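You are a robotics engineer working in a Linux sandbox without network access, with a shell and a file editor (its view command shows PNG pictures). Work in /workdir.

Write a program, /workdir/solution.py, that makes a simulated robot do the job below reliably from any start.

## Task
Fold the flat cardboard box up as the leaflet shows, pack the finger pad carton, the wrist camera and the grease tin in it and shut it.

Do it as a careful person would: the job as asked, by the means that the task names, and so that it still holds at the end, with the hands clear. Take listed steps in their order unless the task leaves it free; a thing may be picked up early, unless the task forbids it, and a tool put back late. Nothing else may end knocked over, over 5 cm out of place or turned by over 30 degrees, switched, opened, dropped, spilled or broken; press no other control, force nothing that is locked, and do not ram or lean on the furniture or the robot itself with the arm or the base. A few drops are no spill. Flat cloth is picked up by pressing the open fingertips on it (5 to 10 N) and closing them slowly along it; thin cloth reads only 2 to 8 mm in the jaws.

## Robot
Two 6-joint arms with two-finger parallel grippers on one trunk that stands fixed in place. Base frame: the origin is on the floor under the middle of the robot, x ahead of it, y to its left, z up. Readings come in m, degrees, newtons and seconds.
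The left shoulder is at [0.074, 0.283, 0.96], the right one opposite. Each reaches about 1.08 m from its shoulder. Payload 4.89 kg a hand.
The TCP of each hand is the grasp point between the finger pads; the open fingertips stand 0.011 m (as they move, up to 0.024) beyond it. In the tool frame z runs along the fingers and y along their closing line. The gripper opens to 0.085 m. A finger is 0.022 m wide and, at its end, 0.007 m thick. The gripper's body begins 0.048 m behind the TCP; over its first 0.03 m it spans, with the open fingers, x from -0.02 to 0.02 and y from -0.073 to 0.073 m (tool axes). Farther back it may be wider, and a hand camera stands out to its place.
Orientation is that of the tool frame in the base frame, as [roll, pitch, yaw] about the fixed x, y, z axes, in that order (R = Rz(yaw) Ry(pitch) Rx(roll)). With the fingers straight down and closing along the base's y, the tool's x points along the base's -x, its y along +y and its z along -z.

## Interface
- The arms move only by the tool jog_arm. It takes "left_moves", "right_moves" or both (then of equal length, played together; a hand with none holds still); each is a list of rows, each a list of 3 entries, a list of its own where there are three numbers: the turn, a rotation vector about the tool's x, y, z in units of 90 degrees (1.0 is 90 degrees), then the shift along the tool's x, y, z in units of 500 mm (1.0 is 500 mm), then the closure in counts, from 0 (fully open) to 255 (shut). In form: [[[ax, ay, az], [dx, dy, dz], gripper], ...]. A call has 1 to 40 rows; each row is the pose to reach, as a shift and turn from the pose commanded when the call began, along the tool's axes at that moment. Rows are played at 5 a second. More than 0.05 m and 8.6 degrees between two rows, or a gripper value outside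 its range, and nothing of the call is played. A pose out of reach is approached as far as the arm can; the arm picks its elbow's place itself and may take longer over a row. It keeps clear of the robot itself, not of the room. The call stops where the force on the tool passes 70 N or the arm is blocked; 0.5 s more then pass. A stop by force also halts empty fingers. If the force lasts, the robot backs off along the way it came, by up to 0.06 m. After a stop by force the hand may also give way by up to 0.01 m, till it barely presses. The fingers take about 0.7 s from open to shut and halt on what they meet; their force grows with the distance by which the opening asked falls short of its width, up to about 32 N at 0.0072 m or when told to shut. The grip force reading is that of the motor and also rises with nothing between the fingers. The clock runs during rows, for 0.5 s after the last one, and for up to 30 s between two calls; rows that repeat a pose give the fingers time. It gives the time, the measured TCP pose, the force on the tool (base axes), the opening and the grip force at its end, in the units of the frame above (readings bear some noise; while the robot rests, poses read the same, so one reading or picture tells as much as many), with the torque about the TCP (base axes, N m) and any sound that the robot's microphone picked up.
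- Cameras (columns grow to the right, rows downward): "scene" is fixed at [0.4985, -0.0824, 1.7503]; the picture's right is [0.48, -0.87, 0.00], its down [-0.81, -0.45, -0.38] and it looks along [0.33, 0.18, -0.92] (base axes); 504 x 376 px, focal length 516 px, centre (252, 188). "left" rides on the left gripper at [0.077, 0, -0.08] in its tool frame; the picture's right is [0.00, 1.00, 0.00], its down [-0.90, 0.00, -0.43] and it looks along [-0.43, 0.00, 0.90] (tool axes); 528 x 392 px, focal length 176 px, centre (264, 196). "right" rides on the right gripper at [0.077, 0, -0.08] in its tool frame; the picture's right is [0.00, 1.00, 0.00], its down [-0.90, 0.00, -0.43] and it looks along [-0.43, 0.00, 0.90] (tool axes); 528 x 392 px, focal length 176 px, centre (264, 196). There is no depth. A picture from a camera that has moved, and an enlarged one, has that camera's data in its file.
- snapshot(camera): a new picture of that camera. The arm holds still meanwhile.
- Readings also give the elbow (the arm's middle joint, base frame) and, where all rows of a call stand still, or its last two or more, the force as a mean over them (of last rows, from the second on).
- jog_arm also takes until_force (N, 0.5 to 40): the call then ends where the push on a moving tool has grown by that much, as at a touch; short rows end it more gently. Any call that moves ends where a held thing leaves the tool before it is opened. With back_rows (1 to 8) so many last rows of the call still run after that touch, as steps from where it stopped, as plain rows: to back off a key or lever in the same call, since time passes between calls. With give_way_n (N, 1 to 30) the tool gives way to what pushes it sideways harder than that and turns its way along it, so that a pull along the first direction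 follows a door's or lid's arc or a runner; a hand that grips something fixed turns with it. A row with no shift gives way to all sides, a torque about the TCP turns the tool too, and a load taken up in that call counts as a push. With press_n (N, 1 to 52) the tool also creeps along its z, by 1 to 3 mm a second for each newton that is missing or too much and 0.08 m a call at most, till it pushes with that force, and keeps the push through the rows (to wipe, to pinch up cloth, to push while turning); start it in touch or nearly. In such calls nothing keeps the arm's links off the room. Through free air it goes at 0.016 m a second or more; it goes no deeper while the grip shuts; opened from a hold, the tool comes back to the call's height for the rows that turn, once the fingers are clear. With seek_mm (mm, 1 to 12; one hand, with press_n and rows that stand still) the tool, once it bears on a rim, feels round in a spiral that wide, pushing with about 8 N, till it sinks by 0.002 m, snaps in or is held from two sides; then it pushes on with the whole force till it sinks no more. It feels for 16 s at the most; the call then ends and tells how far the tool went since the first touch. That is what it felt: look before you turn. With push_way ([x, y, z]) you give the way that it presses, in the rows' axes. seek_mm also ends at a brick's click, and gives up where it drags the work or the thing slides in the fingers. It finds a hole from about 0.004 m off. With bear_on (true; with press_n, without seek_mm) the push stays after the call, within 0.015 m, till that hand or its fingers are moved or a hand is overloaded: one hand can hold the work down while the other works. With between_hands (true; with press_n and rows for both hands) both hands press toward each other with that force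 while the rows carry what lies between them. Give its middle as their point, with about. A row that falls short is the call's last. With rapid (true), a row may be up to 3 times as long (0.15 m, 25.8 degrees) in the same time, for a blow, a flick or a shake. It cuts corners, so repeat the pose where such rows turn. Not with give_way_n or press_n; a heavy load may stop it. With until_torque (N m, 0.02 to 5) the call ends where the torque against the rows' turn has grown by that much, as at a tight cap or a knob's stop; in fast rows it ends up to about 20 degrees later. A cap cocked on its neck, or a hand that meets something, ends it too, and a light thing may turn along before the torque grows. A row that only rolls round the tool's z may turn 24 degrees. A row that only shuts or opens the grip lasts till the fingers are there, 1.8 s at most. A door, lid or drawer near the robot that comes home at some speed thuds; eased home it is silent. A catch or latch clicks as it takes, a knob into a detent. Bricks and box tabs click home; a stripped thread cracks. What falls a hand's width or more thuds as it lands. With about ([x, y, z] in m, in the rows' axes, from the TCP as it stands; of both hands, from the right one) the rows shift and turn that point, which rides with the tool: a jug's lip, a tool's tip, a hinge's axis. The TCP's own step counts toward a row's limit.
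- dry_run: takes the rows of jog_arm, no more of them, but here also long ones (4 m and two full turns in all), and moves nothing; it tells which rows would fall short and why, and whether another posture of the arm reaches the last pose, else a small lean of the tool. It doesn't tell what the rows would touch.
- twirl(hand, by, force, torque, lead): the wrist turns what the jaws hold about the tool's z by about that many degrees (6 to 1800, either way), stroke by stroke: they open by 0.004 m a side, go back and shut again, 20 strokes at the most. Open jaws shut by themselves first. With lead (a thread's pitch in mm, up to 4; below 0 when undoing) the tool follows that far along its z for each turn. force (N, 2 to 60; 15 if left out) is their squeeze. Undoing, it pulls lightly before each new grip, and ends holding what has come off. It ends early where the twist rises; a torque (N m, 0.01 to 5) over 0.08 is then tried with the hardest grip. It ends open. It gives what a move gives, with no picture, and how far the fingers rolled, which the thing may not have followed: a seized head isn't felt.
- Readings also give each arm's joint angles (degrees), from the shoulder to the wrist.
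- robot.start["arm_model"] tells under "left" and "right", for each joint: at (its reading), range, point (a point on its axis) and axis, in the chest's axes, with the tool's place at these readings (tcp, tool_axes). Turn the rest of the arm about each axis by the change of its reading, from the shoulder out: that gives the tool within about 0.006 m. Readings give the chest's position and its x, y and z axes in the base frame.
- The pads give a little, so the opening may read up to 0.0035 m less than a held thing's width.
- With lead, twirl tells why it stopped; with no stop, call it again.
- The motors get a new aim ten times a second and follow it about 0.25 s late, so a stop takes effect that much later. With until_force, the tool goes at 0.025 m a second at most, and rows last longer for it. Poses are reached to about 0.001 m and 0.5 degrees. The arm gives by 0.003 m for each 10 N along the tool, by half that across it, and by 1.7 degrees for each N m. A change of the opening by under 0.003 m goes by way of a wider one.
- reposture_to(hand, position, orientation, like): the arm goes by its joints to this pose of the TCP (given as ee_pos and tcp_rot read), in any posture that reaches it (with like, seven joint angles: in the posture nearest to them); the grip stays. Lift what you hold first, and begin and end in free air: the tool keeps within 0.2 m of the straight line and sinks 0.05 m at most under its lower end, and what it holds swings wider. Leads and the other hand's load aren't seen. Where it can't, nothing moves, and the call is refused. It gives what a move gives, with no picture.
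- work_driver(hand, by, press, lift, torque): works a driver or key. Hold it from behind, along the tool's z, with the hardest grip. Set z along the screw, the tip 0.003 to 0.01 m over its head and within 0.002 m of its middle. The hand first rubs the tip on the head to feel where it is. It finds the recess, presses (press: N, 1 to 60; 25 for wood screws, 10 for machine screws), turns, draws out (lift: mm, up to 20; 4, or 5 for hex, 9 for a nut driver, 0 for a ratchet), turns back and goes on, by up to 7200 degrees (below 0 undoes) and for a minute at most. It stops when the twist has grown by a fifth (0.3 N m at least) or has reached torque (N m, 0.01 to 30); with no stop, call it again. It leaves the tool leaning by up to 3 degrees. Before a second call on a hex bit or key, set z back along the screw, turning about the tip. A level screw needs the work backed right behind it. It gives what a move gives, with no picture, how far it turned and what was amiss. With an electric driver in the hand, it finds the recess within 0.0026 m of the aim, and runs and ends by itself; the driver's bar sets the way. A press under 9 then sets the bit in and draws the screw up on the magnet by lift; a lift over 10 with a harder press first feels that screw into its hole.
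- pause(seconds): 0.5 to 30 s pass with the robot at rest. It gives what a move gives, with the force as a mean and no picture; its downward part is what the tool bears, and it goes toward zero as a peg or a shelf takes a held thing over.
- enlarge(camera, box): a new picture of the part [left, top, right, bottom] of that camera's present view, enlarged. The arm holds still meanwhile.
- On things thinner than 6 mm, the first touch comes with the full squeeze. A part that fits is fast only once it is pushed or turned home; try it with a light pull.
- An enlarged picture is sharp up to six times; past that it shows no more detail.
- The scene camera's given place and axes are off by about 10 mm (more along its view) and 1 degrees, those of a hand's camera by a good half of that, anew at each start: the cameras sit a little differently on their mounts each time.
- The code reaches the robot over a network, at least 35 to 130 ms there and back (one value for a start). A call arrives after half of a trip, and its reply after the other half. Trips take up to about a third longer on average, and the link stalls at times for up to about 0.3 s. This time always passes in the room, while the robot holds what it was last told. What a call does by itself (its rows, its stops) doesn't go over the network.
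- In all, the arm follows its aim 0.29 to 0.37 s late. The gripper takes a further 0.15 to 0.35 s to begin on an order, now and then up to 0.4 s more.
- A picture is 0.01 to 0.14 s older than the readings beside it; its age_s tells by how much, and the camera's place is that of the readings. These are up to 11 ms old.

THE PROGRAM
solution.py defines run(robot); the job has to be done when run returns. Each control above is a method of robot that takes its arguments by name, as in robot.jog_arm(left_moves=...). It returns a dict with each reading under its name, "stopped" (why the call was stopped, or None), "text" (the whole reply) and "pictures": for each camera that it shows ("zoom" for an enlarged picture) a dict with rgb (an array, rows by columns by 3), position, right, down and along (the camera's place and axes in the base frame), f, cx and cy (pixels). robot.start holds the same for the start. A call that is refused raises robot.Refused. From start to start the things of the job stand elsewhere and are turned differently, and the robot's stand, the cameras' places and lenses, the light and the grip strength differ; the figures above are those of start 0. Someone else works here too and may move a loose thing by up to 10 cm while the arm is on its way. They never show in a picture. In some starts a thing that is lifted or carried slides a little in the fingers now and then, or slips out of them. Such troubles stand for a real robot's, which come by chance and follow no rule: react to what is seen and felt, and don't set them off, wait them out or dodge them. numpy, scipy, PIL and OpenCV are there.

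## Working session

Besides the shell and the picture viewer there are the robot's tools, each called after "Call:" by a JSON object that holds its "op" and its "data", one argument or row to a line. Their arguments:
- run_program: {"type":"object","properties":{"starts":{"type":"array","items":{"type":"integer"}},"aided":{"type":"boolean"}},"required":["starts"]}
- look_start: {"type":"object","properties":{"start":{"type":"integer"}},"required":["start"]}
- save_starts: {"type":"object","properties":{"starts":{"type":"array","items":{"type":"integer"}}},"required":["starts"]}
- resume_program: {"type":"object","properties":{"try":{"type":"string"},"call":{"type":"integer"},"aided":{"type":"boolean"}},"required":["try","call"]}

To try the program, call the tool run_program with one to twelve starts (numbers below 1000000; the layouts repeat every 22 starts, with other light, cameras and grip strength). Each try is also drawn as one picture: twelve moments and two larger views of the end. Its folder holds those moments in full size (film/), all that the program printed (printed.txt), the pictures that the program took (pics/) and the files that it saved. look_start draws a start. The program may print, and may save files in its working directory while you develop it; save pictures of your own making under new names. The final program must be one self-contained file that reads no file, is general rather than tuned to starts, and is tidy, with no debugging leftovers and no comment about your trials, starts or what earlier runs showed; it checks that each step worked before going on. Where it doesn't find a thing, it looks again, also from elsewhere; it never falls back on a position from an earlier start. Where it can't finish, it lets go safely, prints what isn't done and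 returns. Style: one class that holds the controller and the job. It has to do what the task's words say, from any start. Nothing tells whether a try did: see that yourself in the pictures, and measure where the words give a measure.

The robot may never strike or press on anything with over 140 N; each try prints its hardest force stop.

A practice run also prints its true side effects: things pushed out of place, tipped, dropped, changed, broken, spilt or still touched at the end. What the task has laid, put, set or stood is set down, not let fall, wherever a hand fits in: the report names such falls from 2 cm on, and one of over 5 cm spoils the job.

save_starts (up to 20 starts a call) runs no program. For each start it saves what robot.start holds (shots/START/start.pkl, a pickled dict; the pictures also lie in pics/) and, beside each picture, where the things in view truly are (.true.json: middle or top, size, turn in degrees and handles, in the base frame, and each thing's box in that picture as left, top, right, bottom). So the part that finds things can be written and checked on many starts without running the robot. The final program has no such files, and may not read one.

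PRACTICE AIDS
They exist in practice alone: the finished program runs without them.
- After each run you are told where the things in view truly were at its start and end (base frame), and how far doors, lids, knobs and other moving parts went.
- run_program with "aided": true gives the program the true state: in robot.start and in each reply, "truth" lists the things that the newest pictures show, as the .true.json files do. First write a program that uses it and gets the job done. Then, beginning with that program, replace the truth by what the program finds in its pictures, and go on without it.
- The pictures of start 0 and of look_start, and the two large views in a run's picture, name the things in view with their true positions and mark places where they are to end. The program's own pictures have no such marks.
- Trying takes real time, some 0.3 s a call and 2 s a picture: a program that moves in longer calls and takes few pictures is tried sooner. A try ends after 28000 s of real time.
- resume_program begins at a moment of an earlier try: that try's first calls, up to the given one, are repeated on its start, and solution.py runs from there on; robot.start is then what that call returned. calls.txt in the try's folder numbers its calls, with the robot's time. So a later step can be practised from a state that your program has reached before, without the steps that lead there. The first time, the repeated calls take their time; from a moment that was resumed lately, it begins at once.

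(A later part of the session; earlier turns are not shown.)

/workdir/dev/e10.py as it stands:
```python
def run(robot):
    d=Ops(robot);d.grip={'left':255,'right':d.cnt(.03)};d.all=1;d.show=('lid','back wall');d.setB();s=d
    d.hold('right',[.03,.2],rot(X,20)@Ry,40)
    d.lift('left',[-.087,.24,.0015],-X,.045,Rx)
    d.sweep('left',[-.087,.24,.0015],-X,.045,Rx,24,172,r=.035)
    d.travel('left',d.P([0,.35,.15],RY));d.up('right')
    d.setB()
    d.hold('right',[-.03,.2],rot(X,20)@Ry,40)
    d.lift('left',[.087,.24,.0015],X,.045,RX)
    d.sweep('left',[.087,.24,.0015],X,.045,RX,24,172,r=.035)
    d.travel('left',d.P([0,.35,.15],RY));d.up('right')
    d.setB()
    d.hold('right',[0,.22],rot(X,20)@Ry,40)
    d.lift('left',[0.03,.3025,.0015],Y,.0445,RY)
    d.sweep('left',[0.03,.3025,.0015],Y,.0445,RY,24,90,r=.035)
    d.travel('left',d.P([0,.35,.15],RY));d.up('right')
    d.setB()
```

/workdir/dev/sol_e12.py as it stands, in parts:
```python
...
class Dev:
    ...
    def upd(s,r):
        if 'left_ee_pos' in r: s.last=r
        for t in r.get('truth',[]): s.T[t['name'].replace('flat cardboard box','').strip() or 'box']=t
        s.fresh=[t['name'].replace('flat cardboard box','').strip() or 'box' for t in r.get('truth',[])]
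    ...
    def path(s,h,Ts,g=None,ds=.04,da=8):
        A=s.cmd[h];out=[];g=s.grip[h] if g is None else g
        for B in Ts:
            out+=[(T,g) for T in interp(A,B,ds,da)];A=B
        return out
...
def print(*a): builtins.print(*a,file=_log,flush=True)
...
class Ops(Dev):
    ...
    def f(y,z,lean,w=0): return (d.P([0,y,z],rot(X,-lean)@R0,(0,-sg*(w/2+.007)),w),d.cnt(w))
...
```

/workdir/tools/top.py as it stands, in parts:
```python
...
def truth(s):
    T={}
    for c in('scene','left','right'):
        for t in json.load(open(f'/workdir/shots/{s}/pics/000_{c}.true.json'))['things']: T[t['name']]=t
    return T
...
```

View /tmp/a.png

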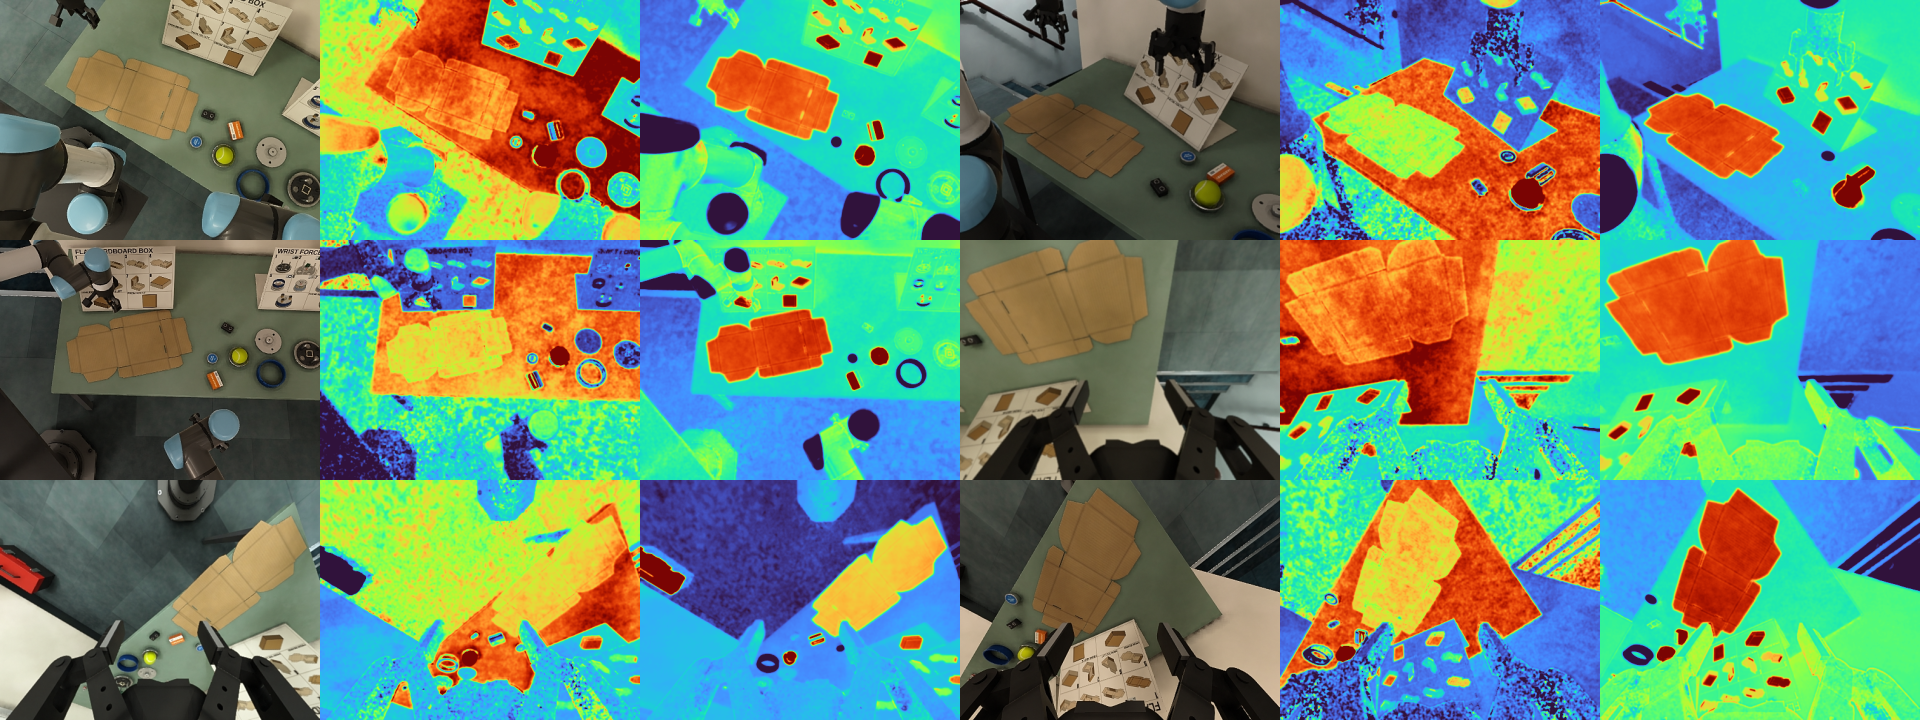

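```bash
cd /workdir; cat dev/e8.py; grep -h -A3 '^table' runs/013*/log.txt runs/022*/log.txt runs/02[01]*/log.txt | cut -c1-110 | head -30; grep -h '^hold' runs/0{13,22}*/log.txt | head -5; grep -h 'STOP\|TXT' runs/0{19,20,21,27}*/log.txt | cut -c1-200 | sort | uniq -c | sort -rn | head
cat > /tmp/c.py <<'E'
import sys;sys.path.insert(0,'tools')
from top import *
rows=[]
for s in (0,13,19,10,4):
    p=pickle.load(open(f'shots/{s}/start.pkl','rb'))['pictures']['scene'];rgb=cv2.GaussianBlur(p['rgb'].astype('f4'),(0,0),.7)
    L=np.log(rgb+4);w=(L[...,0]-L[...,2])/2;g=L[...,1]-(L[...,0]+L[...,2])/2
    cm=lambda x,lo,hi:cv2.applyColorMap(np.clip((x-lo)/(hi-lo)*255,0,255).astype('u1'),cv2.COLORMAP_TURBO)
    r=[]
    for t in json.load(open(f'shots/{s}/pics/000_scene.true.json'))['things']:
        if t['name'] in('finger pad carton','wrist camera','grease tin'):
            b=t['box'];u,v=(b[0]+b[2])//2,(b[1]+b[3])//2
            r+=[cv2.resize(cv2.getRectSubPix(im,(50,50),(u,v)),(160,160),interpolation=cv2.INTER_CUBIC) for im in (p['rgb'][...,::-1].copy(),cm(g,-.3,.3),cm(w,-.8,1.2),cm(L[...,1],3,5.5))]
    while len(r)<12:r.append(r[0]*0)
    rows.append(np.hstack(r))
cv2.imwrite('/tmp/a.png',np.vstack(rows))
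E
python /tmp/c.py
```

```text
def run(robot):
    d=Ops(robot);d.grip={'left':255,'right':255};d.setB();s=d;h='right'
    RY=toolR(-Z,Y);Ry=toolR(-Z,-Y);RX=toolR(-Z,X);Rx=toolR(-Z,-X)
    d.all=1
    d.lift('right',[-.075,-.143,.0015],-Y,.054,Ry,amax=75,pre=.005)
    d.roll('right',Rx,-.05)
    d.travel('right',d.P([-.15,-.2,.15],Ry))
    d.travel('left',d.P([.0,.3,.15],RY))
    d.setB()
table -0.0018098967428525903 [-0.2294 -0.1933  0.2   ]
 edge [-0.1541 -0.0201 -0.0028] [-10.1368  -0.6969   1.3   ]
 lifted [-0.132  -0.0208  0.039 ] [-8.2525 -1.0705  4.1   ] {'left side': 54.7}
 released {'left side': 24.2}
--
table -0.00011007958968427961 [-1.395   0.2718  0.4   ]
 edge [0.1564 0.0204 0.0004] [15.9299  1.0037 -0.5   ]
 lifted [0.1349 0.0203 0.0433] [10.1353  3.6022  9.5   ] {'right side': 54.8, 'left front ear': -15.7, 'left s
 released {'right side': 24.3, 'left front ear': -15.7, 'left side': 77.2, 'left back ear': -15.7}
--
table -0.0012097870353327683 [-0.2624  0.3019  0.1   ]
 edge [-0.1407  0.2405 -0.0013] [-6.7751 -0.5895  0.    ]
 lifted [-0.1239  0.2408  0.0332] [-10.0066   0.8415   4.4   ] {'left lid wing': 50.6}
 released {'left lid wing': 22.0}
--
table -9.457912439267413e-06 [0.0875 1.4115 1.2   ]
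 edge [0.1425 0.2396 0.0004] [10.2728  0.0005  0.1   ]
 lifted [0.1239 0.2391 0.0357] [9.1999 2.1216 5.6   ] {'left lid wing': 88.6, 'right lid wing': 55.6}
 released {'left lid wing': 88.6, 'right lid wing': 24.9}
--
table -0.00011004302025109658 [-1.2402  0.5118  2.5   ]
 edge [0.0296 0.3576 0.0004] [ 1.2795 15.2922  5.2   ]
 lifted [0.0304 0.3401 0.0357] [ 0.7152 15.3316 12.9   ] {'lid flap': 52.0, 'left lid wing': 88.6, 'right lid 
 released {'lid flap': 22.9, 'left lid wing': 88.6, 'right lid wing': 89.4}
hold left [ 0.0309 -0.0027  0.005 ] [-1.5642 14.1139 37.9   ]
hold right [-0.0286  0.0002  0.0048] [-14.6299  -3.8232  40.9   ]
hold left [0.0003 0.0592 0.0063] [-0.985   5.6956 14.3   ]
hold right [-0.0005 -0.0496  0.0054] [-3.6207 -0.8189 13.7   ]
hold right [0.0006 0.2202 0.0059] [-11.2659   4.1193  40.1   ]
      2 STOP stopped in row 6 (right hand): the force on the tool changed by as much as was asked; the commanded pose now lies on the row's line, as far along as the tool got
      2 STOP stopped in row 6 (left hand): the force on the tool changed by as much as was asked; the commanded pose now lies on the row's line, as far along as the tool got
      1 STOP stopped in row 7 (right hand): the held thing left the tool; the commanded pose is now the measured one
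      1 STOP stopped in row 5 (right hand): the force on the tool changed by as much as was asked; the commanded pose now lies on the row's line, as far along as the tool got
      1 STOP stopped in row 17 (right hand): the force on the tool changed by as much as was asked; the commanded pose now lies on the row's line, as far along as the tool got
      1 STOP stopped in row 12 (right hand): the force on the tool changed by as much as was asked; the commanded pose now lies on the row's line, as far along as the tool got
      1 STOP stopped in row 12 (left hand): the force on the tool changed by as much as was asked; the commanded pose now lies on the row's line, as far along as the tool got
```

View /tmp/a.png

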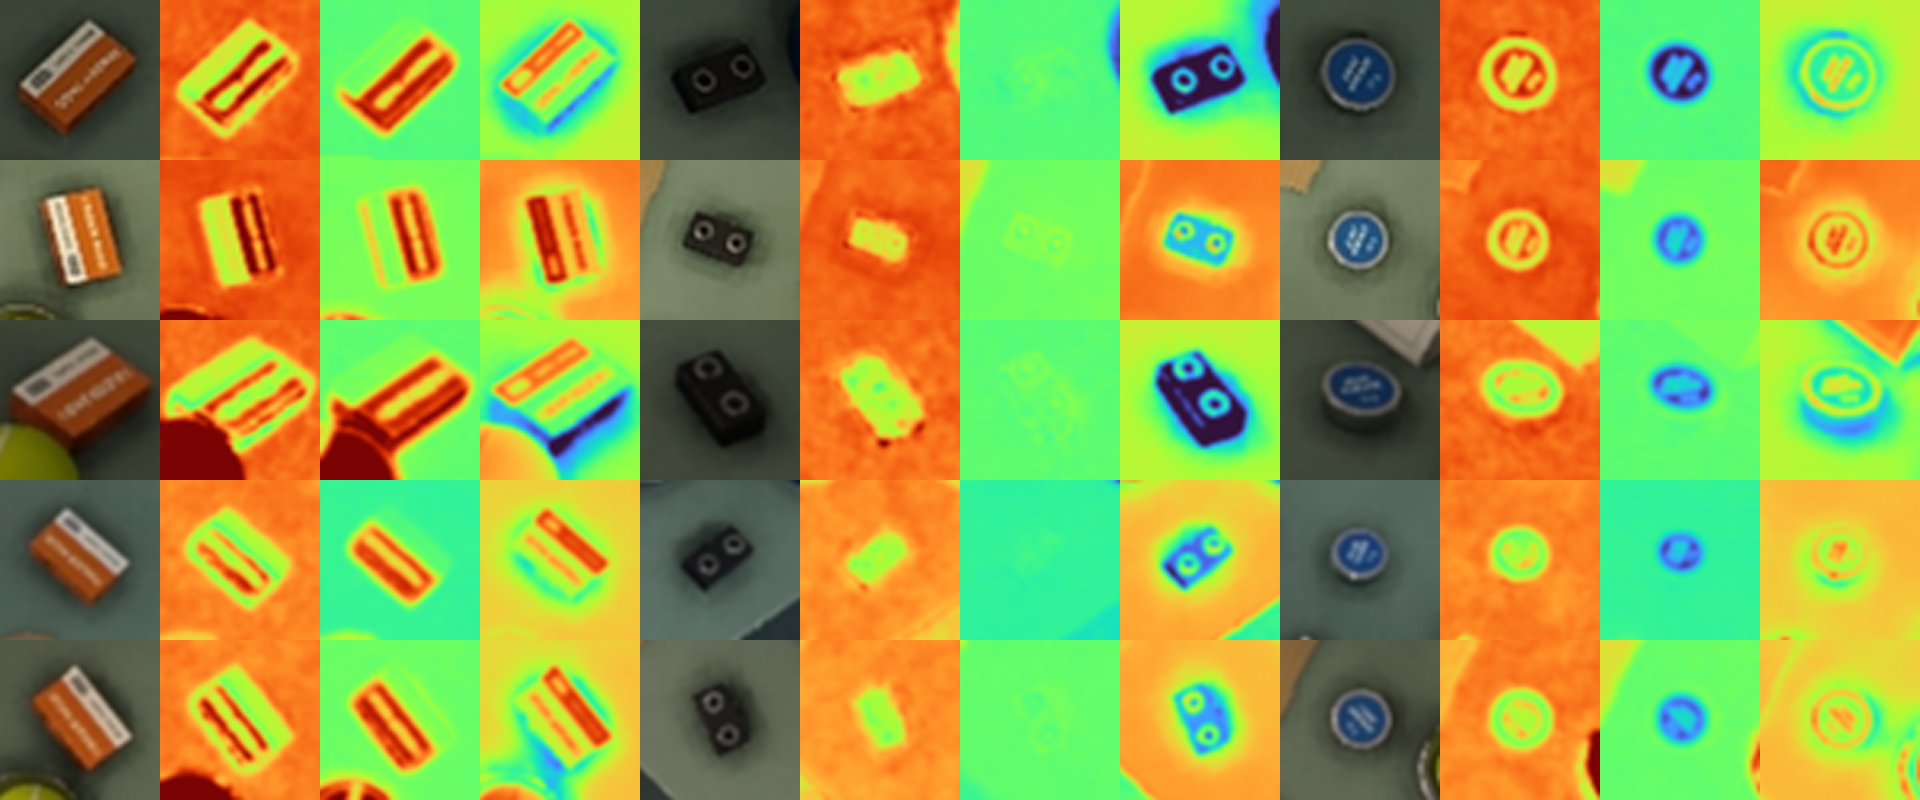

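```bash
mkdir -p /workdir/src; cd /workdir; cat > src/00_head.py <<'E'
"""Folds a flat mailer box, packs three things into it and shuts it.

The card springs back, so each crease is bent well past its place by one hand
while the other holds the box down. Every step is written in the box's own
frame: the origin lies on the table under the middle of the box's floor, y
points to the lid and x to the far side. Before each step the box is measured
with the cameras and, if the arms have no room for the step, slid to where they
have. Lengths are in metres, angles in degrees, forces in newtons.
"""
import itertools
from functools import partial

import cv2
import numpy as np
from scipy.optimize import least_squares
from scipy.spatial.transform import Rotation

X, Y, Z = np.eye(3)
HANDS = ('left', 'right')
OTHER = {'left': 'right', 'right': 'left'}
ARM_BASE = {'left': np.array([0.06, 0.42, 0.96]), 'right': np.array([0.06, -0.42, 0.96])}
WIDE = 0.0853    # the jaws' full opening
TABLE = 0.74     # height of the table top
CARD = 0.003     # thickness of the card
WALL = 0.0565    # height of the finished box
SIDES = {'near': -1, 'far': 1}
ENDS = {'front': -1, 'back': 1}

# The board of the leaflet's easel: half its width, how far back its top leans, its height.
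EASEL = (0.21, 0.135, 0.265)
EASEL_DEPTH = 0.193

# The things to pack: length, width, height, the colour they are told by, and their place in the box.
THINGS = {
    'finger pad carton': ((0.070, 0.044, 0.020), 'orange', (0.0, -0.030)),
    'wrist camera': ((0.052, 0.030, 0.019), 'black', (0.038, 0.034)),
    'grease tin': ((0.046, 0.046, 0.019), 'blue', (-0.038, 0.034)),
}

# The grid on which the table and what stands on it are mapped.
CELL, LEVEL = 0.005, 0.01
GRID = np.stack(np.meshgrid(np.arange(0, 1.5, CELL), np.arange(-1.1, 0.9, CELL), [TABLE], indexing='ij'), -1)[:, :, 0]


def make_panels():
    """The flat blank: name -> (parent, a point of the hinge, the way out from it, corners)."""
    panels = {}

    def add(name, parent, hinge, outward, corners, signs=(1, 1)):
        corners = np.array([(x * signs[0], y * signs[1], 1.5) for x, y in corners]) / 1000
        panels[name] = (parent, outward * hinge / 1000 + Z * CARD / 2, outward, corners)

    def band(y0, half0, y1, half1):
        return [(-half0, y0), (half0, y0), (half1, y1), (-half1, y1)]

    add('floor', None, 0, Y, band(-86.5, 91.5, 86.5, 91.5))
    add('front wall', 'floor', 86.5, -Y, band(-86.5, 91.5, -140, 91.5))
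    add('wall top', 'front wall', 140, -Y, band(-140, 88.5, -146.5, 88.5))
    add('inner wall', 'wall top', 146.5, -Y, band(-146.5, 88, -196.5, 86))
    add('back wall', 'floor', 86.5, Y, band(86.5, 91.5, 139.7, 91.5))
    add('lid', 'back wall', 139.7, Y, band(139.7, 87, 302.5, 87))
    add('flap', 'lid', 302.5, Y, band(302.5, 81.5, 347, 70))
    for side, sx in SIDES.items():
        add(f'{side} side', 'floor', 91.5, sx * X, [(91.5, -83.2), (144.5, -83.2), (144.5, 83.2), (91.5, 83.2)], (sx, 1))
        add(f'{side} tab', 'inner wall', 196.5, -Y, [(34, 196.5), (67, 196.5), (67, 199.3), (34, 199.3)], (sx, -1))
        add(f'{side} wing', 'lid', 87, sx * X,
            [(87, 146), (95, 147.5), (103, 153), (112, 163), (122, 178), (132, 195), (132, 279), (87, 296)], (sx, 1))
        for end, sy in ENDS.items():
            add(f'{side} {end} ear', f'{side} side', 83.2, sy * Y,
                [(95, 83.2), (142.5, 83.2), (142.5, 122), (133, 142.2), (95, 142.2)], (sx, sy))
    return panels


PANELS = make_panels()


# ---------------------------------------------------------------- geometry

def unit(vector):
    return vector / np.linalg.norm(vector, axis=-1, keepdims=True)


def ramp(value, zero, one):
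    return np.clip((value - zero) / (one - zero), 0, 1)


def swing(start, toward, angle):
    """The direction `start`, turned by `angle` toward a direction square to it."""
    return start * np.cos(np.radians(angle)) + toward * np.sin(np.radians(angle))


def turn(axis, angle):
    return Rotation.from_rotvec(unit(axis) * angle, degrees=True).as_matrix()


def pose(position, rotation=np.eye(3)):
    frame = np.eye(4)
    frame[:3, :3], frame[:3, 3] = rotation, position
    return frame


def lying(places):
    """Frames on the table for places given as (x, y, yaw)."""
    x, y, yaw = np.moveaxis(np.asarray(places, float), -1, 0)
    cos, sin = np.cos(np.radians(yaw)), np.sin(np.radians(yaw))
    frames = np.tile(pose(Z * TABLE), x.shape + (1, 1))
    frames[..., 0, 0], frames[..., 0, 1], frames[..., 0, 3] = cos, -sin, x
    frames[..., 1, 0], frames[..., 1, 1], frames[..., 1, 3] = sin, cos, y
    return frames


def carry(frames, points):
    """Points given in one frame, or in each of many, in the frame outside."""
    return np.asarray(points) @ np.swapaxes(frames[..., :3, :3], -1, -2) + frames[..., None, :3, 3]


def lattice(*axes):
    return np.stack(np.meshgrid(*axes, indexing='ij'), -1).reshape(-1, len(axes))


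def glide(start, goal, step, step_angle=8):
    """Evenly spaced poses after `start` up to `goal`."""
    shift = goal[:3, 3] - start[:3, 3]
    twist = Rotation.from_matrix(start[:3, :3].T @ goal[:3, :3]).as_rotvec(degrees=True)
    count = int(max(np.linalg.norm(shift) / step, np.linalg.norm(twist) / step_angle)) + 1
    return [pose(start[:3, 3] + shift * t, start[:3, :3] @ Rotation.from_rotvec(twist * t, degrees=True).as_matrix())
            for t in np.linspace(0, 1, count + 1)[1:]]


def rim(corners, step):
    """Points along a polygon's edges, and the edge's direction at each."""
    points, ways = [], []
    for start, end in zip(corners, np.roll(corners, -1, axis=0)):
        count = int(np.linalg.norm(end - start) / step) + 1
        points += [start + (end - start) * (k + 0.5) / count for k in range(count)]
        ways += [unit(end - start)] * count
    return np.array(points), np.array(ways)


def inset(corners, points):
    """How far points lie inside a convex polygon, seen from above."""
    edges = unit(np.roll(corners, -1, axis=0)[:, :2] - corners[:, :2])
    normals = edges[:, ::-1] * (-1, 1)
    normals *= np.sign(((corners.mean(0) - corners)[:, :2] * normals).sum(1))[:, None]
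    return (points[..., :2] @ normals.T - (corners[:, :2] * normals).sum(1)).min(-1)


# ---------------------------------------------------------------- the box

def panel_frames(bends):
    """For each panel, the frame that takes its flat points to where the bent creases put them."""
    frames = {None: np.eye(4)}
    for name, (parent, hinge, outward, _) in PANELS.items():
        frames[name] = frames[parent]
        if bends.get(name):
            rotation = turn(np.cross(outward, Z), bends[name])
            frames[name] = frames[parent] @ pose(hinge - rotation @ hinge, rotation)
    return frames


def panel_points(bends, step=0.015, names=PANELS):
    """Points spread over the panels, in the box's frame."""
    frames, points = panel_frames(bends), []
    for name in names:
        corners = PANELS[name][3]
        low, high = corners.min(0), corners.max(0)
        flat = lattice(np.arange(low[0] + step / 2, high[0], step), np.arange(low[1] + step / 2, high[1], step), [CARD / 2])
        points.append(carry(frames[name], np.r_[flat[inset(corners, flat) > 0], corners]))
    return np.concatenate(points)


# ---------------------------------------------------------------- the robot

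def tool(camera_side, lean=0, lean_to=X):
    """Fingers down with the camera to one side, and the wrist leaning over toward `lean_to`."""
    return turn(np.cross(Z, lean_to), lean) @ np.column_stack([camera_side, np.cross(camera_side, Z), -Z])


def finger_reach(width):
    """How far the fingertips stand beyond the TCP; they swing forward as the jaws shut."""
    return 0.011 + 0.94 * (np.sqrt(0.05706 ** 2 - (width / 2 - 0.005) ** 2) - 0.043)


def tip(point, rotation, width=0.0, lead=np.zeros(3)):
    """A waypoint (TCP pose, opening) with the fingertips at `point`: their middle, or their edge toward `lead`."""
    edge = np.clip(8 * lead @ rotation[:, :2], -1, 1) * (0.011, width / 2 + 0.007)
    return pose(point - rotation @ np.append(edge, finger_reach(width)), rotation), width


def shifted(waypoint, shift):
    return pose(shift) @ waypoint[0], waypoint[1]


def hand_balls(width):
    """Balls (x, y, z, radius) round the hand in its own frame, from the fingertips back."""
    reach, half = finger_reach(width), width / 2
    pairs = [(half + 0.002, reach - 0.012, 0.012), (half + 0.003, reach - 0.034, 0.016),
             (0.016 + 0.8 * half, -0.038, 0.019), (0.040 + 0.25 * half, -0.068, 0.023)]
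    return np.array([(0, sign * y, z, radius) for y, z, radius in pairs for sign in (-1, 1)] + [
        (0, 0, -0.075, 0.03), (0.08, 0, -0.088, 0.028), (0.05, 0, -0.11, 0.022), (0, 0, -0.115, 0.042),
        (0, 0, -0.16, 0.042), (0, 0, -0.2, 0.045), (0, 0, -0.25, 0.055)])


def arm_body(hand, tcp, width):
    """Balls round an arm for TCP poses: their centres, their radii, and the slack to the limits of reach."""
    side, base = (1 if hand == 'left' else -1), ARM_BASE[hand]
    wrist = tcp[..., :3, 3] - 0.242 * tcp[..., :3, 2]
    out = wrist - base
    radial = np.hypot(out[..., 0], out[..., 1])
    pan = (np.arctan2(out[..., 1], out[..., 0]) + side * np.arcsin(np.minimum(0.134 / radial, 1)))[..., None]
    ahead = np.cos(pan) * X + np.sin(pan) * Y
    inward = side * np.cross(ahead, Z)
    link = unit(side * np.cross(inward, tcp[..., :3, 2]))
    joint = wrist - 0.1 * link
    forward, up = ((joint - base) * ahead).sum(-1), (joint - base)[..., 2]
    span = np.hypot(forward, up)
    raised = np.arccos(np.clip((span ** 2 + 0.425 ** 2 - 0.392 ** 2) / (2 * 0.425 * span), -1, 1))
    pitch = (np.arctan2(up, forward) + raised)[..., None]
    elbow = base + 0.425 * (np.cos(pitch) * ahead + np.sin(pitch) * Z)
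    roll = np.arctan2((tcp[..., :3, 1] * link).sum(-1), -(tcp[..., :3, 0] * link).sum(-1))
    slack = np.minimum.reduce([0.80 - span, span - 0.18, radial - 0.255, tcp[..., 0, 3] - 0.21, wrist[..., 0] - 0.19,
                               (170 - np.degrees(np.abs(roll))) * 0.003])
    housing = joint - 0.127 * inward
    arm = [(joint, 0.056), ((joint + wrist) / 2, 0.045), ((joint + housing) / 2, 0.045), (housing, 0.056), (elbow, 0.065)]
    arm += [(housing + (elbow - housing) * t, 0.045) for t in np.linspace(0, 1, 7)[1:-1]]
    arm += [(base + 0.138 * inward + (elbow - base) * t, 0.066) for t in np.linspace(0, 1, 6)]
    balls = hand_balls(width)
    centres = np.concatenate([carry(tcp, balls[:, :3]), np.stack([centre for centre, _ in arm], -2)], -2)
    return centres, np.append(balls[:, 3], [radius for _, radius in arm]), slack


def gap(centres, radii, other_centres, other_radii):
    """The least distance between two sets of balls."""
    squares = ((centres ** 2).sum(-1)[..., :, None] + (other_centres ** 2).sum(-1)[..., None, :]
               - 2 * centres @ np.swapaxes(other_centres, -1, -2))
    return (np.sqrt(np.abs(squares)) - radii[:, None] - other_radii).min((-1, -2))


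# ---------------------------------------------------------------- pictures

def project(view, points):
    local = (points - view['eye'][:3, 3]) @ view['eye'][:3, :3]
    return local[..., :2] / np.maximum(local[..., 2:], 1e-3) * view['f'] + view['centre']


def sample(image, pixels):
    """The image's values at pixels of any shape; zero outside of it."""
    flat = np.clip(pixels, -9, 9999).astype(np.float32).reshape(-1, 2)
    rows = np.resize(flat, (len(flat) // 1024 + 1, 1024, 2))
    values = cv2.remap(np.asarray(image, np.float32), rows, None, cv2.INTER_LINEAR)
    return values.ravel()[:len(flat)].reshape(pixels.shape[:-1])


def silhouette(view, place, bends, scale=1):
    """Where the box shows in a view, as a mask."""
    mask = np.zeros(np.multiply(view['clear'].shape, scale), np.uint8)
    frames = panel_frames(bends)
    for name, (*_, corners) in PANELS.items():
        solid = np.r_[corners - Z * CARD / 2, corners + Z * CARD / 2]
        pixels = np.clip(project(view, carry(lying(place) @ frames[name], solid)), -4000, 4000)
        cv2.fillConvexPoly(mask, cv2.convexHull(np.int32(pixels * scale * 16)), 1, shift=4)
    return mask


def best_place(clues, middle, span, step):
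    """The place (x, y, yaw) near `middle` where points fall best on images, and its score.

    A clue is (view, image, points); it scores the image's mean over the points."""
    def score(places):
        frames = lying(places)
        return sum(sample(image, project(view, carry(frames, points))).mean(-1) for view, image, points in clues)

    step = np.array(step, float)
    places = middle + lattice(*[np.arange(-(s // d), s // d + 1) * d for s, d in zip(span, step)])
    for _ in range(5):
        scores = np.concatenate([score(places[i:i + 2000]) for i in range(0, len(places), 2000)])
        best = places[np.argsort(-scores)[:24]]
        step /= 2
        places = np.unique((best[:, None] + lattice(*[(-1, 0, 1)] * 3) * step).reshape(-1, 3).round(6), axis=0)
    return best[0], scores.max()


E
cat > src/10_init.py <<'E'
class BoxPacker:
    """The controller of both arms and the job. A step that cannot go on raises RuntimeError."""

    def __init__(self, robot):
        self.robot = robot
        self.reading = robot.start
        self.aim = {hand: self.tcp(hand) for hand in HANDS}
        self.width = {hand: min(robot.start[f'{hand}_opening'], WIDE) for hand in HANDS}
        self.mounts = {camera: np.zeros(6) for camera in ('scene',) + HANDS}
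        self.place = None                        # the box's x, y and yaw
        self.bends = {}                          # the angle at which each bent crease rests
        self.table = None                        # the corners of the table top
        self.easel = np.zeros(GRID.shape[:2])    # height of the leaflet's easel over each cell
        self.clutter = np.zeros(GRID.shape[:2])  # height of all the other things
        self.room = None                         # distance to the nearest of them from each cell and level
        self.views = []                          # the newest pictures of the whole work place

    def tcp(self, hand):
        rotation = Rotation.from_euler('xyz', self.reading[f'{hand}_tcp_rot'], degrees=True)
        return pose(self.reading[f'{hand}_ee_pos'], rotation.as_matrix())

    def body(self, hand):
        return arm_body(hand, self.tcp(hand), self.reading[f'{hand}_opening'])[:2]

E
cat > src/20_vision.py <<'E'
    # ------------------------------------------------------------ seeing

    def photograph(self, camera):
        """A new view: the picture's colours, the camera's pose, and which pixels the arms leave clear."""
        picture = self.robot.snapshot(camera=camera)['pictures'][camera]
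        rgb = cv2.GaussianBlur(np.float32(picture['rgb']), (0, 0), 0.8)
        red, green, blue = np.moveaxis(np.log(rgb + 4), -1, 0)
        view = {'camera': camera, 'rgb': rgb, 'f': picture['f'], 'centre': np.array([picture['cx'], picture['cy']]) - 0.5,
                'given': pose(picture['position'], np.column_stack([picture[k] for k in ('right', 'down', 'along')])),
                'hues': np.stack([(red - blue) / 2, green - (red + blue) / 2, green])}
        self.mount(view, self.mounts[camera])
        height, width = green.shape
        pixels = np.stack(np.meshgrid(np.arange(1.5, width, 4), np.arange(1.5, height, 4)), -1)
        rays = unit(np.dstack([(pixels - view['centre']) / view['f'], np.ones(pixels.shape[:2])])) @ view['eye'][:3, :3].T
        clear = np.ones(pixels.shape[:2], bool)
        for hand in HANDS:
            centres, radii = self.body(hand)
            offsets = centres - view['eye'][:3, 3]
            distances = np.linalg.norm(offsets, axis=1)
            cones = np.arcsin(np.minimum(1.15 * radii / distances, 1)) + 0.015
            clear &= (rays @ unit(offsets).T < np.cos(cones))[..., distances > 0.06].all(-1)
        view['clear'] = cv2.resize(np.float32(clear), (width, height), interpolation=cv2.INTER_NEAREST)
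        if self.place is not None:
            self.sort_colours(view)
        return view

    @staticmethod
    def mount(view, error):
        """Corrects the given pose of a view's camera by the error of its mount (shift, turn)."""
        view['eye'] = view['given'] @ pose(error[:3], Rotation.from_rotvec(error[3:]).as_matrix())

    def sort_colours(self, view):
        """Tells the colours of a view apart by how they differ from the table's in the same picture."""
        spots = GRID[::2, ::2].reshape(-1, 3)
        if self.table is None:
            spots = spots[np.linalg.norm(spots - carry(lying(self.place), [0.07 * Y]), axis=1) < 0.3]
        else:
            spots = spots[inset(self.table, spots) > 0.01]
        pixels = project(view, spots)
        hues = np.array([sample(hue, pixels) for hue in view['hues']])
        bare = (sample(view['clear'], pixels) > 0.99) & (hues[0] < 0.18) & (hues[1] > 0.11)
        bare &= hues[1] >= np.percentile(hues[1, bare], 30) if bare.any() else False
        usual = np.median(hues[:, bare], axis=1) if bare.sum() > 20 else np.array([0.03, 0.17, 4.4])
        warm, green, light = view['hues'] - np.float32(usual)[:, None, None]
        view['table warmth'] = usual[0]
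        view['card'] = ramp(warm, 0.12, 0.22) * ramp(warm, 0.75, 0.6)
        view['table'] = ramp(green, -0.08, -0.05) * ramp(abs(warm), 0.1, 0.07) * ramp(light, -0.9, -0.7)
        view['paper'] = ramp(green, -0.06, -0.09) * ramp(light, -0.1, 0.1)
        view['orange'] = ramp(warm, 0.35, 0.55) * ramp(green, 0.35, 0.25)
        view['blue'] = ramp(warm, -0.1, -0.25) * ramp(light, -1.0, -0.7)
        view['black'] = ramp(light, -0.3, -0.7) * ramp(abs(warm), 0.25, 0.15) * ramp(green, -0.02, -0.07)

    def search_box(self, views, middle, span):
        """The rough place of the box: card where its panels are and none just round them."""
        inside = panel_points(self.bends, 0.04)
        outline = panel_points(self.bends, 0.008)
        around = lattice(np.arange(-0.18, 0.19, 0.02), np.arange(-0.24, 0.4, 0.02), [0])
        distances = np.linalg.norm(around[:, None, :2] - outline[:, :2], axis=-1).min(1)
        around = around[(distances > 0.008) & (distances < 0.03)]
        clues = []
        for view in views:
            card = view['card'] if 'card' in view else ramp(view['hues'][0], 0.2, 0.27)
            evidence = cv2.GaussianBlur((2 * card - 1) * view['clear'], (0, 0), 1.5)
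            clues += [(view, evidence, inside), (view, -evidence, around)]
        return best_place(clues, middle, span, (0.04, 0.04, 12))[0]

    @staticmethod
    def find_edges(view, place, bends, reach):
        """Looks for the box's outline up to `reach` pixels from where it is expected.

        Gives, for each find, the panel's number, the point on the flat panel, the outline's normal in the
        picture and how far along that the edge lies; then the number of points that were in sight."""
        mask, frames, found, in_sight = silhouette(view, place, bends, 2), panel_frames(bends), [], 0
        tint = view['rgb'][..., 0] - np.float32(np.exp(2 * view['table warmth'])) * view['rgb'][..., 2]
        steps = np.arange(-reach - 4, reach + 4.1, 0.5)
        for number, (name, (*_, corners)) in enumerate(PANELS.items()):
            frame = lying(place) @ frames[name]
            points, ways = rim(corners, 0.006)
            middle, along, above = (project(view, carry(frame, points + shift)) for shift in (0, ways * 1e-3, Z * 1e-3))
            across = unit(along - middle + 1e-9)[:, ::-1] * (1, -1)
            for normals in (across, -across):
                outer = points + Z * CARD / 2 * np.sign(((above - middle) * normals).sum(1))[:, None]
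                pixels = project(view, carry(frame, outer))
                line = pixels[:, None] + normals[:, None] * np.array([-3, -1.5, 1.5, 3, 5])[:, None]
                covered = sample(mask, 2 * line) > 0.5
                keep = covered[:, :2].all(1) & ~covered[:, 2:].any(1) & (sample(view['clear'], line) > 0.99).all(1)
                in_sight += keep.sum()
                for point, pixel, normal in zip(outer[keep], pixels[keep], normals[keep]):
                    line = pixel + steps[:, None] * normal
                    drop = np.convolve(sample(view['card'], line), [-0.2] * 5 + [0] * 7 + [0.2] * 5, 'valid')
                    at = np.argmax(drop - 0.02 * abs(steps[8:-8]))
                    profile = sample(tint, line[at + 1:at + 16] if drop[at] > 0.7 else line[:0])
                    if len(profile) and profile[:3].mean() > profile[-3:].mean() + 5:
                        share = np.clip((profile[3:-3] - profile[-3:].mean()) / (profile[:3].mean() - profile[-3:].mean()), 0, 1)
                        found.append([number, *point, *normal, pixel @ normal + steps[at + 8] + (share.sum() - 4.5) / 2])
        return np.reshape(found, (-1, 7)), in_sight

    def fit_box(self, views, place, reaches=(8, 3), calibrate=False):
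        """Fits the box's place and its loose creases to its outline in the views.

        With `calibrate` the errors of the cameras' mounts are fitted too. Gives the place, the creases and the
        share of the outline in sight that was found where the fit puts it."""
        loose = [name for name in self.bends if not self.is_locked(name)]
        cameras = list(self.mounts) if calibrate else []
        start = np.concatenate([place, [self.bends[name] for name in loose]] + [self.mounts[c] for c in cameras])
        spread = np.array([0.02, 0.02, 5] + [12] * len(loose) + ([0.01] * 3 + [0.02] * 3) * len(cameras))

        def unpack(change):
            values = start + change * spread
            mounts = dict(zip(cameras, values[3 + len(loose):].reshape(-1, 6)))
            for view in views if calibrate else []:
                self.mount(view, mounts[view['camera']])
            return values[:3], {**self.bends, **dict(zip(loose, values[3:]))}, mounts

        def misses(change, edges):
            place, bends, _ = unpack(change)
            frames = panel_frames(bends)
            frames = lying(place) @ np.array([frames[name] for name in PANELS])
            return np.concatenate([
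                (project(view, carry(frames[found[:, 0].astype(int)], found[:, None, 1:4])[:, 0]) * found[:, 4:6]).sum(1)
                - found[:, 6] for view, (found, _) in zip(views, edges)])

        change = np.zeros(len(start))
        for reach in reaches:
            place, bends, _ = unpack(change)
            edges = [self.find_edges(view, place, bends, reach) for view in views]
            change = least_squares(lambda c: np.append(misses(c, edges), c), change, loss='soft_l1',
                                   f_scale=reach / 8, max_nfev=12).x
        share = (abs(misses(change, edges)) < 1.2).sum() / max(sum(count for _, count in edges), 30)
        place, bends, mounts = unpack(change)
        self.mounts.update(mounts)
        return place, bends, share

    def is_locked(self, name):
        """The rolled front wall holds itself and the sides square."""
        return 'inner wall' in self.bends and name not in ('back wall', 'lid', 'flap', 'near wing', 'far wing')

    def map_table(self, views):
        """The table's corners: the hull of the green that reaches to the box."""
        green = sum(sample(v['table'] * v['clear'], project(v, GRID)) for v in views)
        seen = sum(sample(v['clear'], project(v, GRID)) for v in views)
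        mask = cv2.morphologyEx(np.uint8(green > 0.6 * seen + 0.1), cv2.MORPH_OPEN, np.ones((3, 3)))
        _, labels, stats, _ = cv2.connectedComponentsWithStats(mask)
        close = np.linalg.norm(GRID - carry(lying(self.place), [0.07 * Y]), axis=-1) < 0.3
        patches = [k for k in np.unique(labels[close]) if k and stats[k, cv2.CC_STAT_AREA] > 60]
        if not patches:
            raise RuntimeError('the table is not to be seen')
        hull = cv2.convexHull(np.float32(GRID[np.isin(labels, patches)][:, :2]))
        self.table = cv2.approxPolyDP(hull, 0.005, True)[:, 0].astype(float)

    def map_easel(self, views):
        """Finds the leaflet's leaning board beyond the far side of the blank, and notes the easel's heights."""
        half, back, height = EASEL
        board = np.array([X, (0, back, height)])
        inside = lattice(np.linspace(-half + 0.008, half - 0.008, 13), [0.03, 0.15, 0.35, 0.6]) @ board
        around = np.r_[lattice(np.linspace(-half, half, 13), [-0.01, -0.025], [0]),
                       lattice([-half - 0.012, half + 0.012], np.linspace(0.02, 0.3, 7)) @ board]
        clues = []
        for view in views:
            ground = (view['table'] - view['paper']) * view['clear']
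            clues += [(view, -ground, inside), (view, ground + 0.5 * view['card'] * view['clear'], around)]
        middle = np.append(carry(lying(self.place), [(0.25, 0, 0)])[0, :2], self.place[2] - 90)
        place, score = best_place(clues, middle, (0.3, 0.3, 60), (0.025, 0.025, 10))
        self.easel_place = place, score / len(views)
        x, y, _ = np.moveaxis(carry(np.linalg.inv(lying(place)), GRID), -1, 0)
        heights = height * np.clip(np.minimum(y / back, (EASEL_DEPTH - y) / (EASEL_DEPTH - back)) + 0.04, 0, 1)
        self.easel = np.where((abs(x) < half + 0.005) & (score > 0.15 * len(views)), heights, 0)

    def map_clutter(self, views):
        """Carves the things on the table out of the views: a spot is free if any view sees the table through it."""
        box = panel_points(self.bends, 0.008)
        under = np.zeros(GRID.shape[:2], np.uint8)
        under[self.cells(carry(lying(self.place), box[box[:, 2] < 0.07]))] = 1
        standing = (inset(self.table, GRID) > 0.004) & (cv2.dilate(under, np.ones((3, 3))) == 0)
        heights = np.zeros(GRID.shape[:2])
        known = [view['clear'] * (1 - silhouette(view, self.place, self.bends)) for view in views]
        for level in np.arange(LEVEL / 2, 0.1, LEVEL):
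            pixels = [project(view, GRID[standing] + Z * level) for view in views]
            free = np.any([sample(k * v['table'], p) > 0.5 for v, k, p in zip(views, known, pixels)], axis=0)
            seen = np.any([sample(k, p) > 0.99 for k, p in zip(known, pixels)], axis=0)
            standing[standing] = ~free & (seen | (self.clutter[standing] > level))
            standing = cv2.morphologyEx(np.uint8(standing), cv2.MORPH_OPEN, np.ones((3, 3))) > 0
            heights[standing] = level + LEVEL / 2
        self.clutter = heights

    @staticmethod
    def cells(points):
        index = np.rint((points[..., :2] - GRID[0, 0, :2]) / CELL).astype(int)
        return np.clip(index[..., 0], 0, GRID.shape[0] - 1), np.clip(index[..., 1], 0, GRID.shape[1] - 1)

    def search_thing(self, views, name, middle, span):
        """The place of a thing to pack, and how well it matches there: near 1 where it is seen well."""
        (length, width, height), colour, _ = THINGS[name]

        def ring(margin):
            if length == width:
                return np.array([swing(X, Y, a) * (width / 2 + margin) + Z * height for a in range(0, 360, 20)])
            corners = np.array([(-1, -1, 0), (1, -1, 0), (1, 1, 0), (-1, 1, 0)]) * (length / 2 + margin, width / 2 + margin, 0)
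            return rim(corners, 0.012)[0] + Z * height * 0.6

        clues, around = [], np.r_[ring(0.005), ring(0.01)]
        for view in views:
            own, bare = view[colour] * view['clear'], view['table'] * view['clear']
            clues += [(view, own, np.r_[ring(-0.008), ring(-0.013)]), (view, -bare, ring(-0.003)),
                      (view, 0.5 * bare - 1.5 * own, around)]
        place, score = best_place(clues, np.append(middle, 0), (span, span, 90 if length > width else 0), (0.014, 0.014, 30))
        sight = sum(sample(view['clear'], project(view, carry(lying(place), around))).mean() for view in views)
        return place, score / max(sight, 0.7)

E
cat > tools/off.py <<'E'
import sys,pickle,time,glob,json,numpy as np,cv2
sys.path.insert(0,'/workdir/tools')
from top import truth
def load(parts=None):
    src=''.join(open(f).read() for f in sorted(glob.glob('/workdir/src/*.py')) if parts is None or f.split('/')[-1][:2] in parts)
    open('/tmp/solmod.py','w').write(src);sys.path.insert(0,'/tmp');import solmod;return solmod
class Still:
    def __init__(s,n): s.start=pickle.load(open(f'/workdir/shots/{n}/start.pkl','rb'))
    def snapshot(s,camera): return s.start
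def true_place(T):
    T={k.replace('flat cardboard box','').strip() or 'box':v for k,v in T.items()}
    P={'left side':(-.0915,0),'right side':(.0915,0),'back wall':(0,.0865),'front wall':(0,-.0865)}
    a=[(0,0)];b=[T['box']['centre'][:2]]
    for k,v in P.items():
        if k in T: a.append(v);b.append(T[k]['pivot'][:2])
    flat=lambda *n:all(k in T and abs(T[k]['now'])<1.5 for k in n)
    if flat('back wall','lid flap','lid'): a.append((0,.3025));b.append(T['lid flap']['pivot'][:2])
    if flat('back wall','lid'):
        for k,x in(('left lid wing',-.087),('right lid wing',.087)):
            if k in T: a.append((x,.2211));b.append(T[k]['pivot'][:2])
    a=np.array(a)@[1,1j];b=np.array(b)@[1,1j];r=((b-b.mean())*np.conj(a-a.mean())).sum()
    r=r/abs(r) if len(a)>1 else np.exp(1j*np.radians(T['box']['yaw']));c=b.mean()-r*a.mean()
    return np.array([c.real,c.imag,np.degrees(np.angle(r))])
E
cat > /tmp/v.py <<'E'
import sys;sys.path.insert(0,'tools')
from off import *
S=load();np.set_printoptions(precision=1,suppress=True,linewidth=200);ims=[]
for s in map(int,sys.argv[1:]):
    b=S.BoxPacker(Still(s));T=truth(s);tp=true_place(T);t0=time.time()
    vs=[b.photograph(c) for c in b.mounts]
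    b.place=b.search_box(vs,(.65,0,0),(.4,.6,180));e0=(b.place-tp)*[1e3,1e3,1];t1=time.time()
    for v in vs:b.sort_colours(v)
    b.place,_,sh=b.fit_box(vs,b.place,(14,8,4,3),True);t2=time.time()
    b.map_table(vs)
    for v in vs:b.sort_colours(v)
    b.map_easel(vs);b.map_clutter(vs);t3=time.time();out=''
    if 'box leaflet' in T:
        t=T['box leaflet'];p=b.easel_place[0];out+=' easel %s'%((np.append(S.carry(S.lying(p),[(0,.0965,0)])[0,:2],p[2])-[*t['centre'][:2],t['yaw']])*[1e3,1e3,1])
    im=np.zeros(S.GRID.shape,'u1');im[S.inset(b.table,S.GRID)>0]=(0,90,0);im[...,0]=b.clutter*2500;im[...,2]=np.where(b.easel>0,80+b.easel*600,0)
    im[b.cells(S.carry(S.lying(b.place),S.panel_points({},.005)))]=(200,150,80)
    for n in S.THINGS:
        p,q=b.search_thing(vs,n,S.carry(S.lying(b.place),[(0,-.35,0)])[0,:2],.35);t=T[n];e=(p-[*t['centre'][:2],t['yaw']])*[1e3,1e3,1];e[2]=(e[2]+90)%180-90
        out+=' %s %.2f'%(e.round().astype(int),q);cv2.circle(im,tuple(int(k) for k in b.cells(p)[::-1]),2,(255,255,255),-1)
    print(s,e0.round().astype(int),(b.place-tp)*[1e3,1e3,1],'%.2f E%.2f'%(sh,b.easel_place[1]),out,np.diff([t0,t1,t2,t3,time.time()]).round().astype(int),flush=True)
    im=np.ascontiguousarray(im[::-1,::-1]);cv2.putText(im,str(s),(5,20),0,.7,(255,255,255),2);ims.append(im)
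while len(ims)%5: ims.append(ims[0]*0)
cv2.imwrite('/tmp/a.png',np.vstack([np.hstack(ims[i:i+5]) for i in range(0,len(ims),5)])[...,::-1])
E
python /tmp/v.py $(seq 0 19)
```

```text
0 [6 0 1] [ 3.3 -1.2  0.1] 0.99 E1.11  [ 1 -7  0] 1.16 [ 4  0 10] 0.90 [  1   0 -21] 1.49 [3 2 1 2]
1 [ 1 11  0] [-0.7  0.2 -0.1] 0.98 E1.26  [-9 -2  6] 1.03 [-6  2  1] 1.17 [-4  1 34] 1.48 [2 2 1 2]
2 [-33  27  -2] [ 2.1  5.1 -0.2] 1.00 E1.00  easel [1.2 6.4 1.1] [-10   6   1] 1.01 [-1  6  3] 1.36 [  0   6 -30] 1.47 [2 2 1 2]
3 [5 4 0] [ 2.8  1.3 -0.2] 0.98 E1.04  [-8 -1  0] 1.07 [-1  1  3] 1.19 [-1  0 -4] 1.40 [2 2 1 2]
4 [1 9 1] [3.1 6.9 0.5] 0.99 E1.28  [-5  5  2] 1.24 [4 8 2] 1.07 [ 1  9 30] 1.65 [3 2 1 2]
5 [-2  6  0] [4.8 1.9 0.3] 0.99 E1.30  [-2  2 -1] 1.14 [4 5 2] 1.19 [ 5  3 10] 1.46 [2 2 1 2]
6 [-3 13 -1] [1.9 4.1 0.4] 0.98 E1.29  easel [ 2.4  6.5 -1.1] [ 0 -1  1] 0.76 [ 3  8 -1] 1.27 [ 2  6 41] 1.44 [3 2 1 2]
7 [-5  0 -1] [-3.6 -2.  -0.1] 0.98 E1.14  easel [-6.   3.8 -1.6] [-11 -11  -2] 0.72 [-4 -2  5] 1.21 [-7 -2 50] 1.32 [2 2 1 2]
8 [-12  18   1] [0.9 6.  0.3] 1.00 E1.23  easel [0.3 8.4 0.9] [-4 15 -2] 0.85 [3 9 0] 1.05 [-1 10 83] 1.56 [3 2 1 2]
9 [-3 12  0] [-0.6  5.5 -0. ] 0.99 E1.02  [-9  9  4] 1.32 [-4  8  2] 1.18 [ -3   6 -56] 1.48 [2 2 1 2]
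10 [ 1 -3  1] [ 2.4 -2.5 -0.1] 0.99 E1.28  [-4  4 -1] 1.30 [1 1 2] 1.26 [ 1 -1 15] 1.47 [3 2 1 2]
11 [-11  16   1] [1.2 4.  0.2] 0.99 E1.13  easel [ 1.1  9.7 -1. ] [ 2 14 -1] 0.97 [0 6 2] 1.23 [-2  5 48] 1.44 [3 2 1 2]
12 [0 2 1] [0.2 1.6 0.3] 0.96 E1.43  [ 5 -2  2] 1.01 [1 6 0] 1.13 [-1  4 -5] 1.58 [2 2 1 2]
13 [ 5  4 -1] [3.1 0.9 0.4] 0.99 E1.24  [11 -5 -1] 0.94 [ 5  4 -2] 1.26 [3 2 3] 1.50 [3 2 1 2]
14 [-2 14  0] [ 1.6  6.4 -0. ] 1.00 E1.31  [-3  1  1] 1.12 [-1  7 -5] 1.41 [ 0  8 70] 1.53 [3 2 1 2]
15 [ 2 16  1] [3.8 7.5 0. ] 1.00 E1.16  [-2  2  1] 0.90 [ 2  9 -2] 1.31 [  3   9 -72] 1.48 [3 2 1 2]
16 [-2 -6  1] [-1.4  2.2  0.1] 1.00 E1.13  [-14  12   2] 1.09 [-2  3  1] 1.20 [-3  2 84] 1.46 [3 2 1 2]
17 [ 3 -9  0] [ 0.6 -2.8 -0. ] 1.00 E1.20  easel [ 2.4 -1.1 -0.1] [9 3 1] 0.71 [-2  0  1] 1.31 [-3 -2 21] 1.50 [2 2 1 2]
18 [9 2 0] [ 5.3  6.3 -0.3] 0.99 E1.30  easel [ 5.   9.8 -1.6] [-2 11  0] 1.24 [0 6 3] 1.24 [ 2  4 18] 1.36 [2 2 1 2]
19 [ 8 14  0] [ 0.3 -1.6 -0.1] 0.99 E1.32  [ 2 -9 -2] 0.96 [ 2 -2  4] 1.29 [ 0  0 60] 1.49 [3 2 1 2]
```

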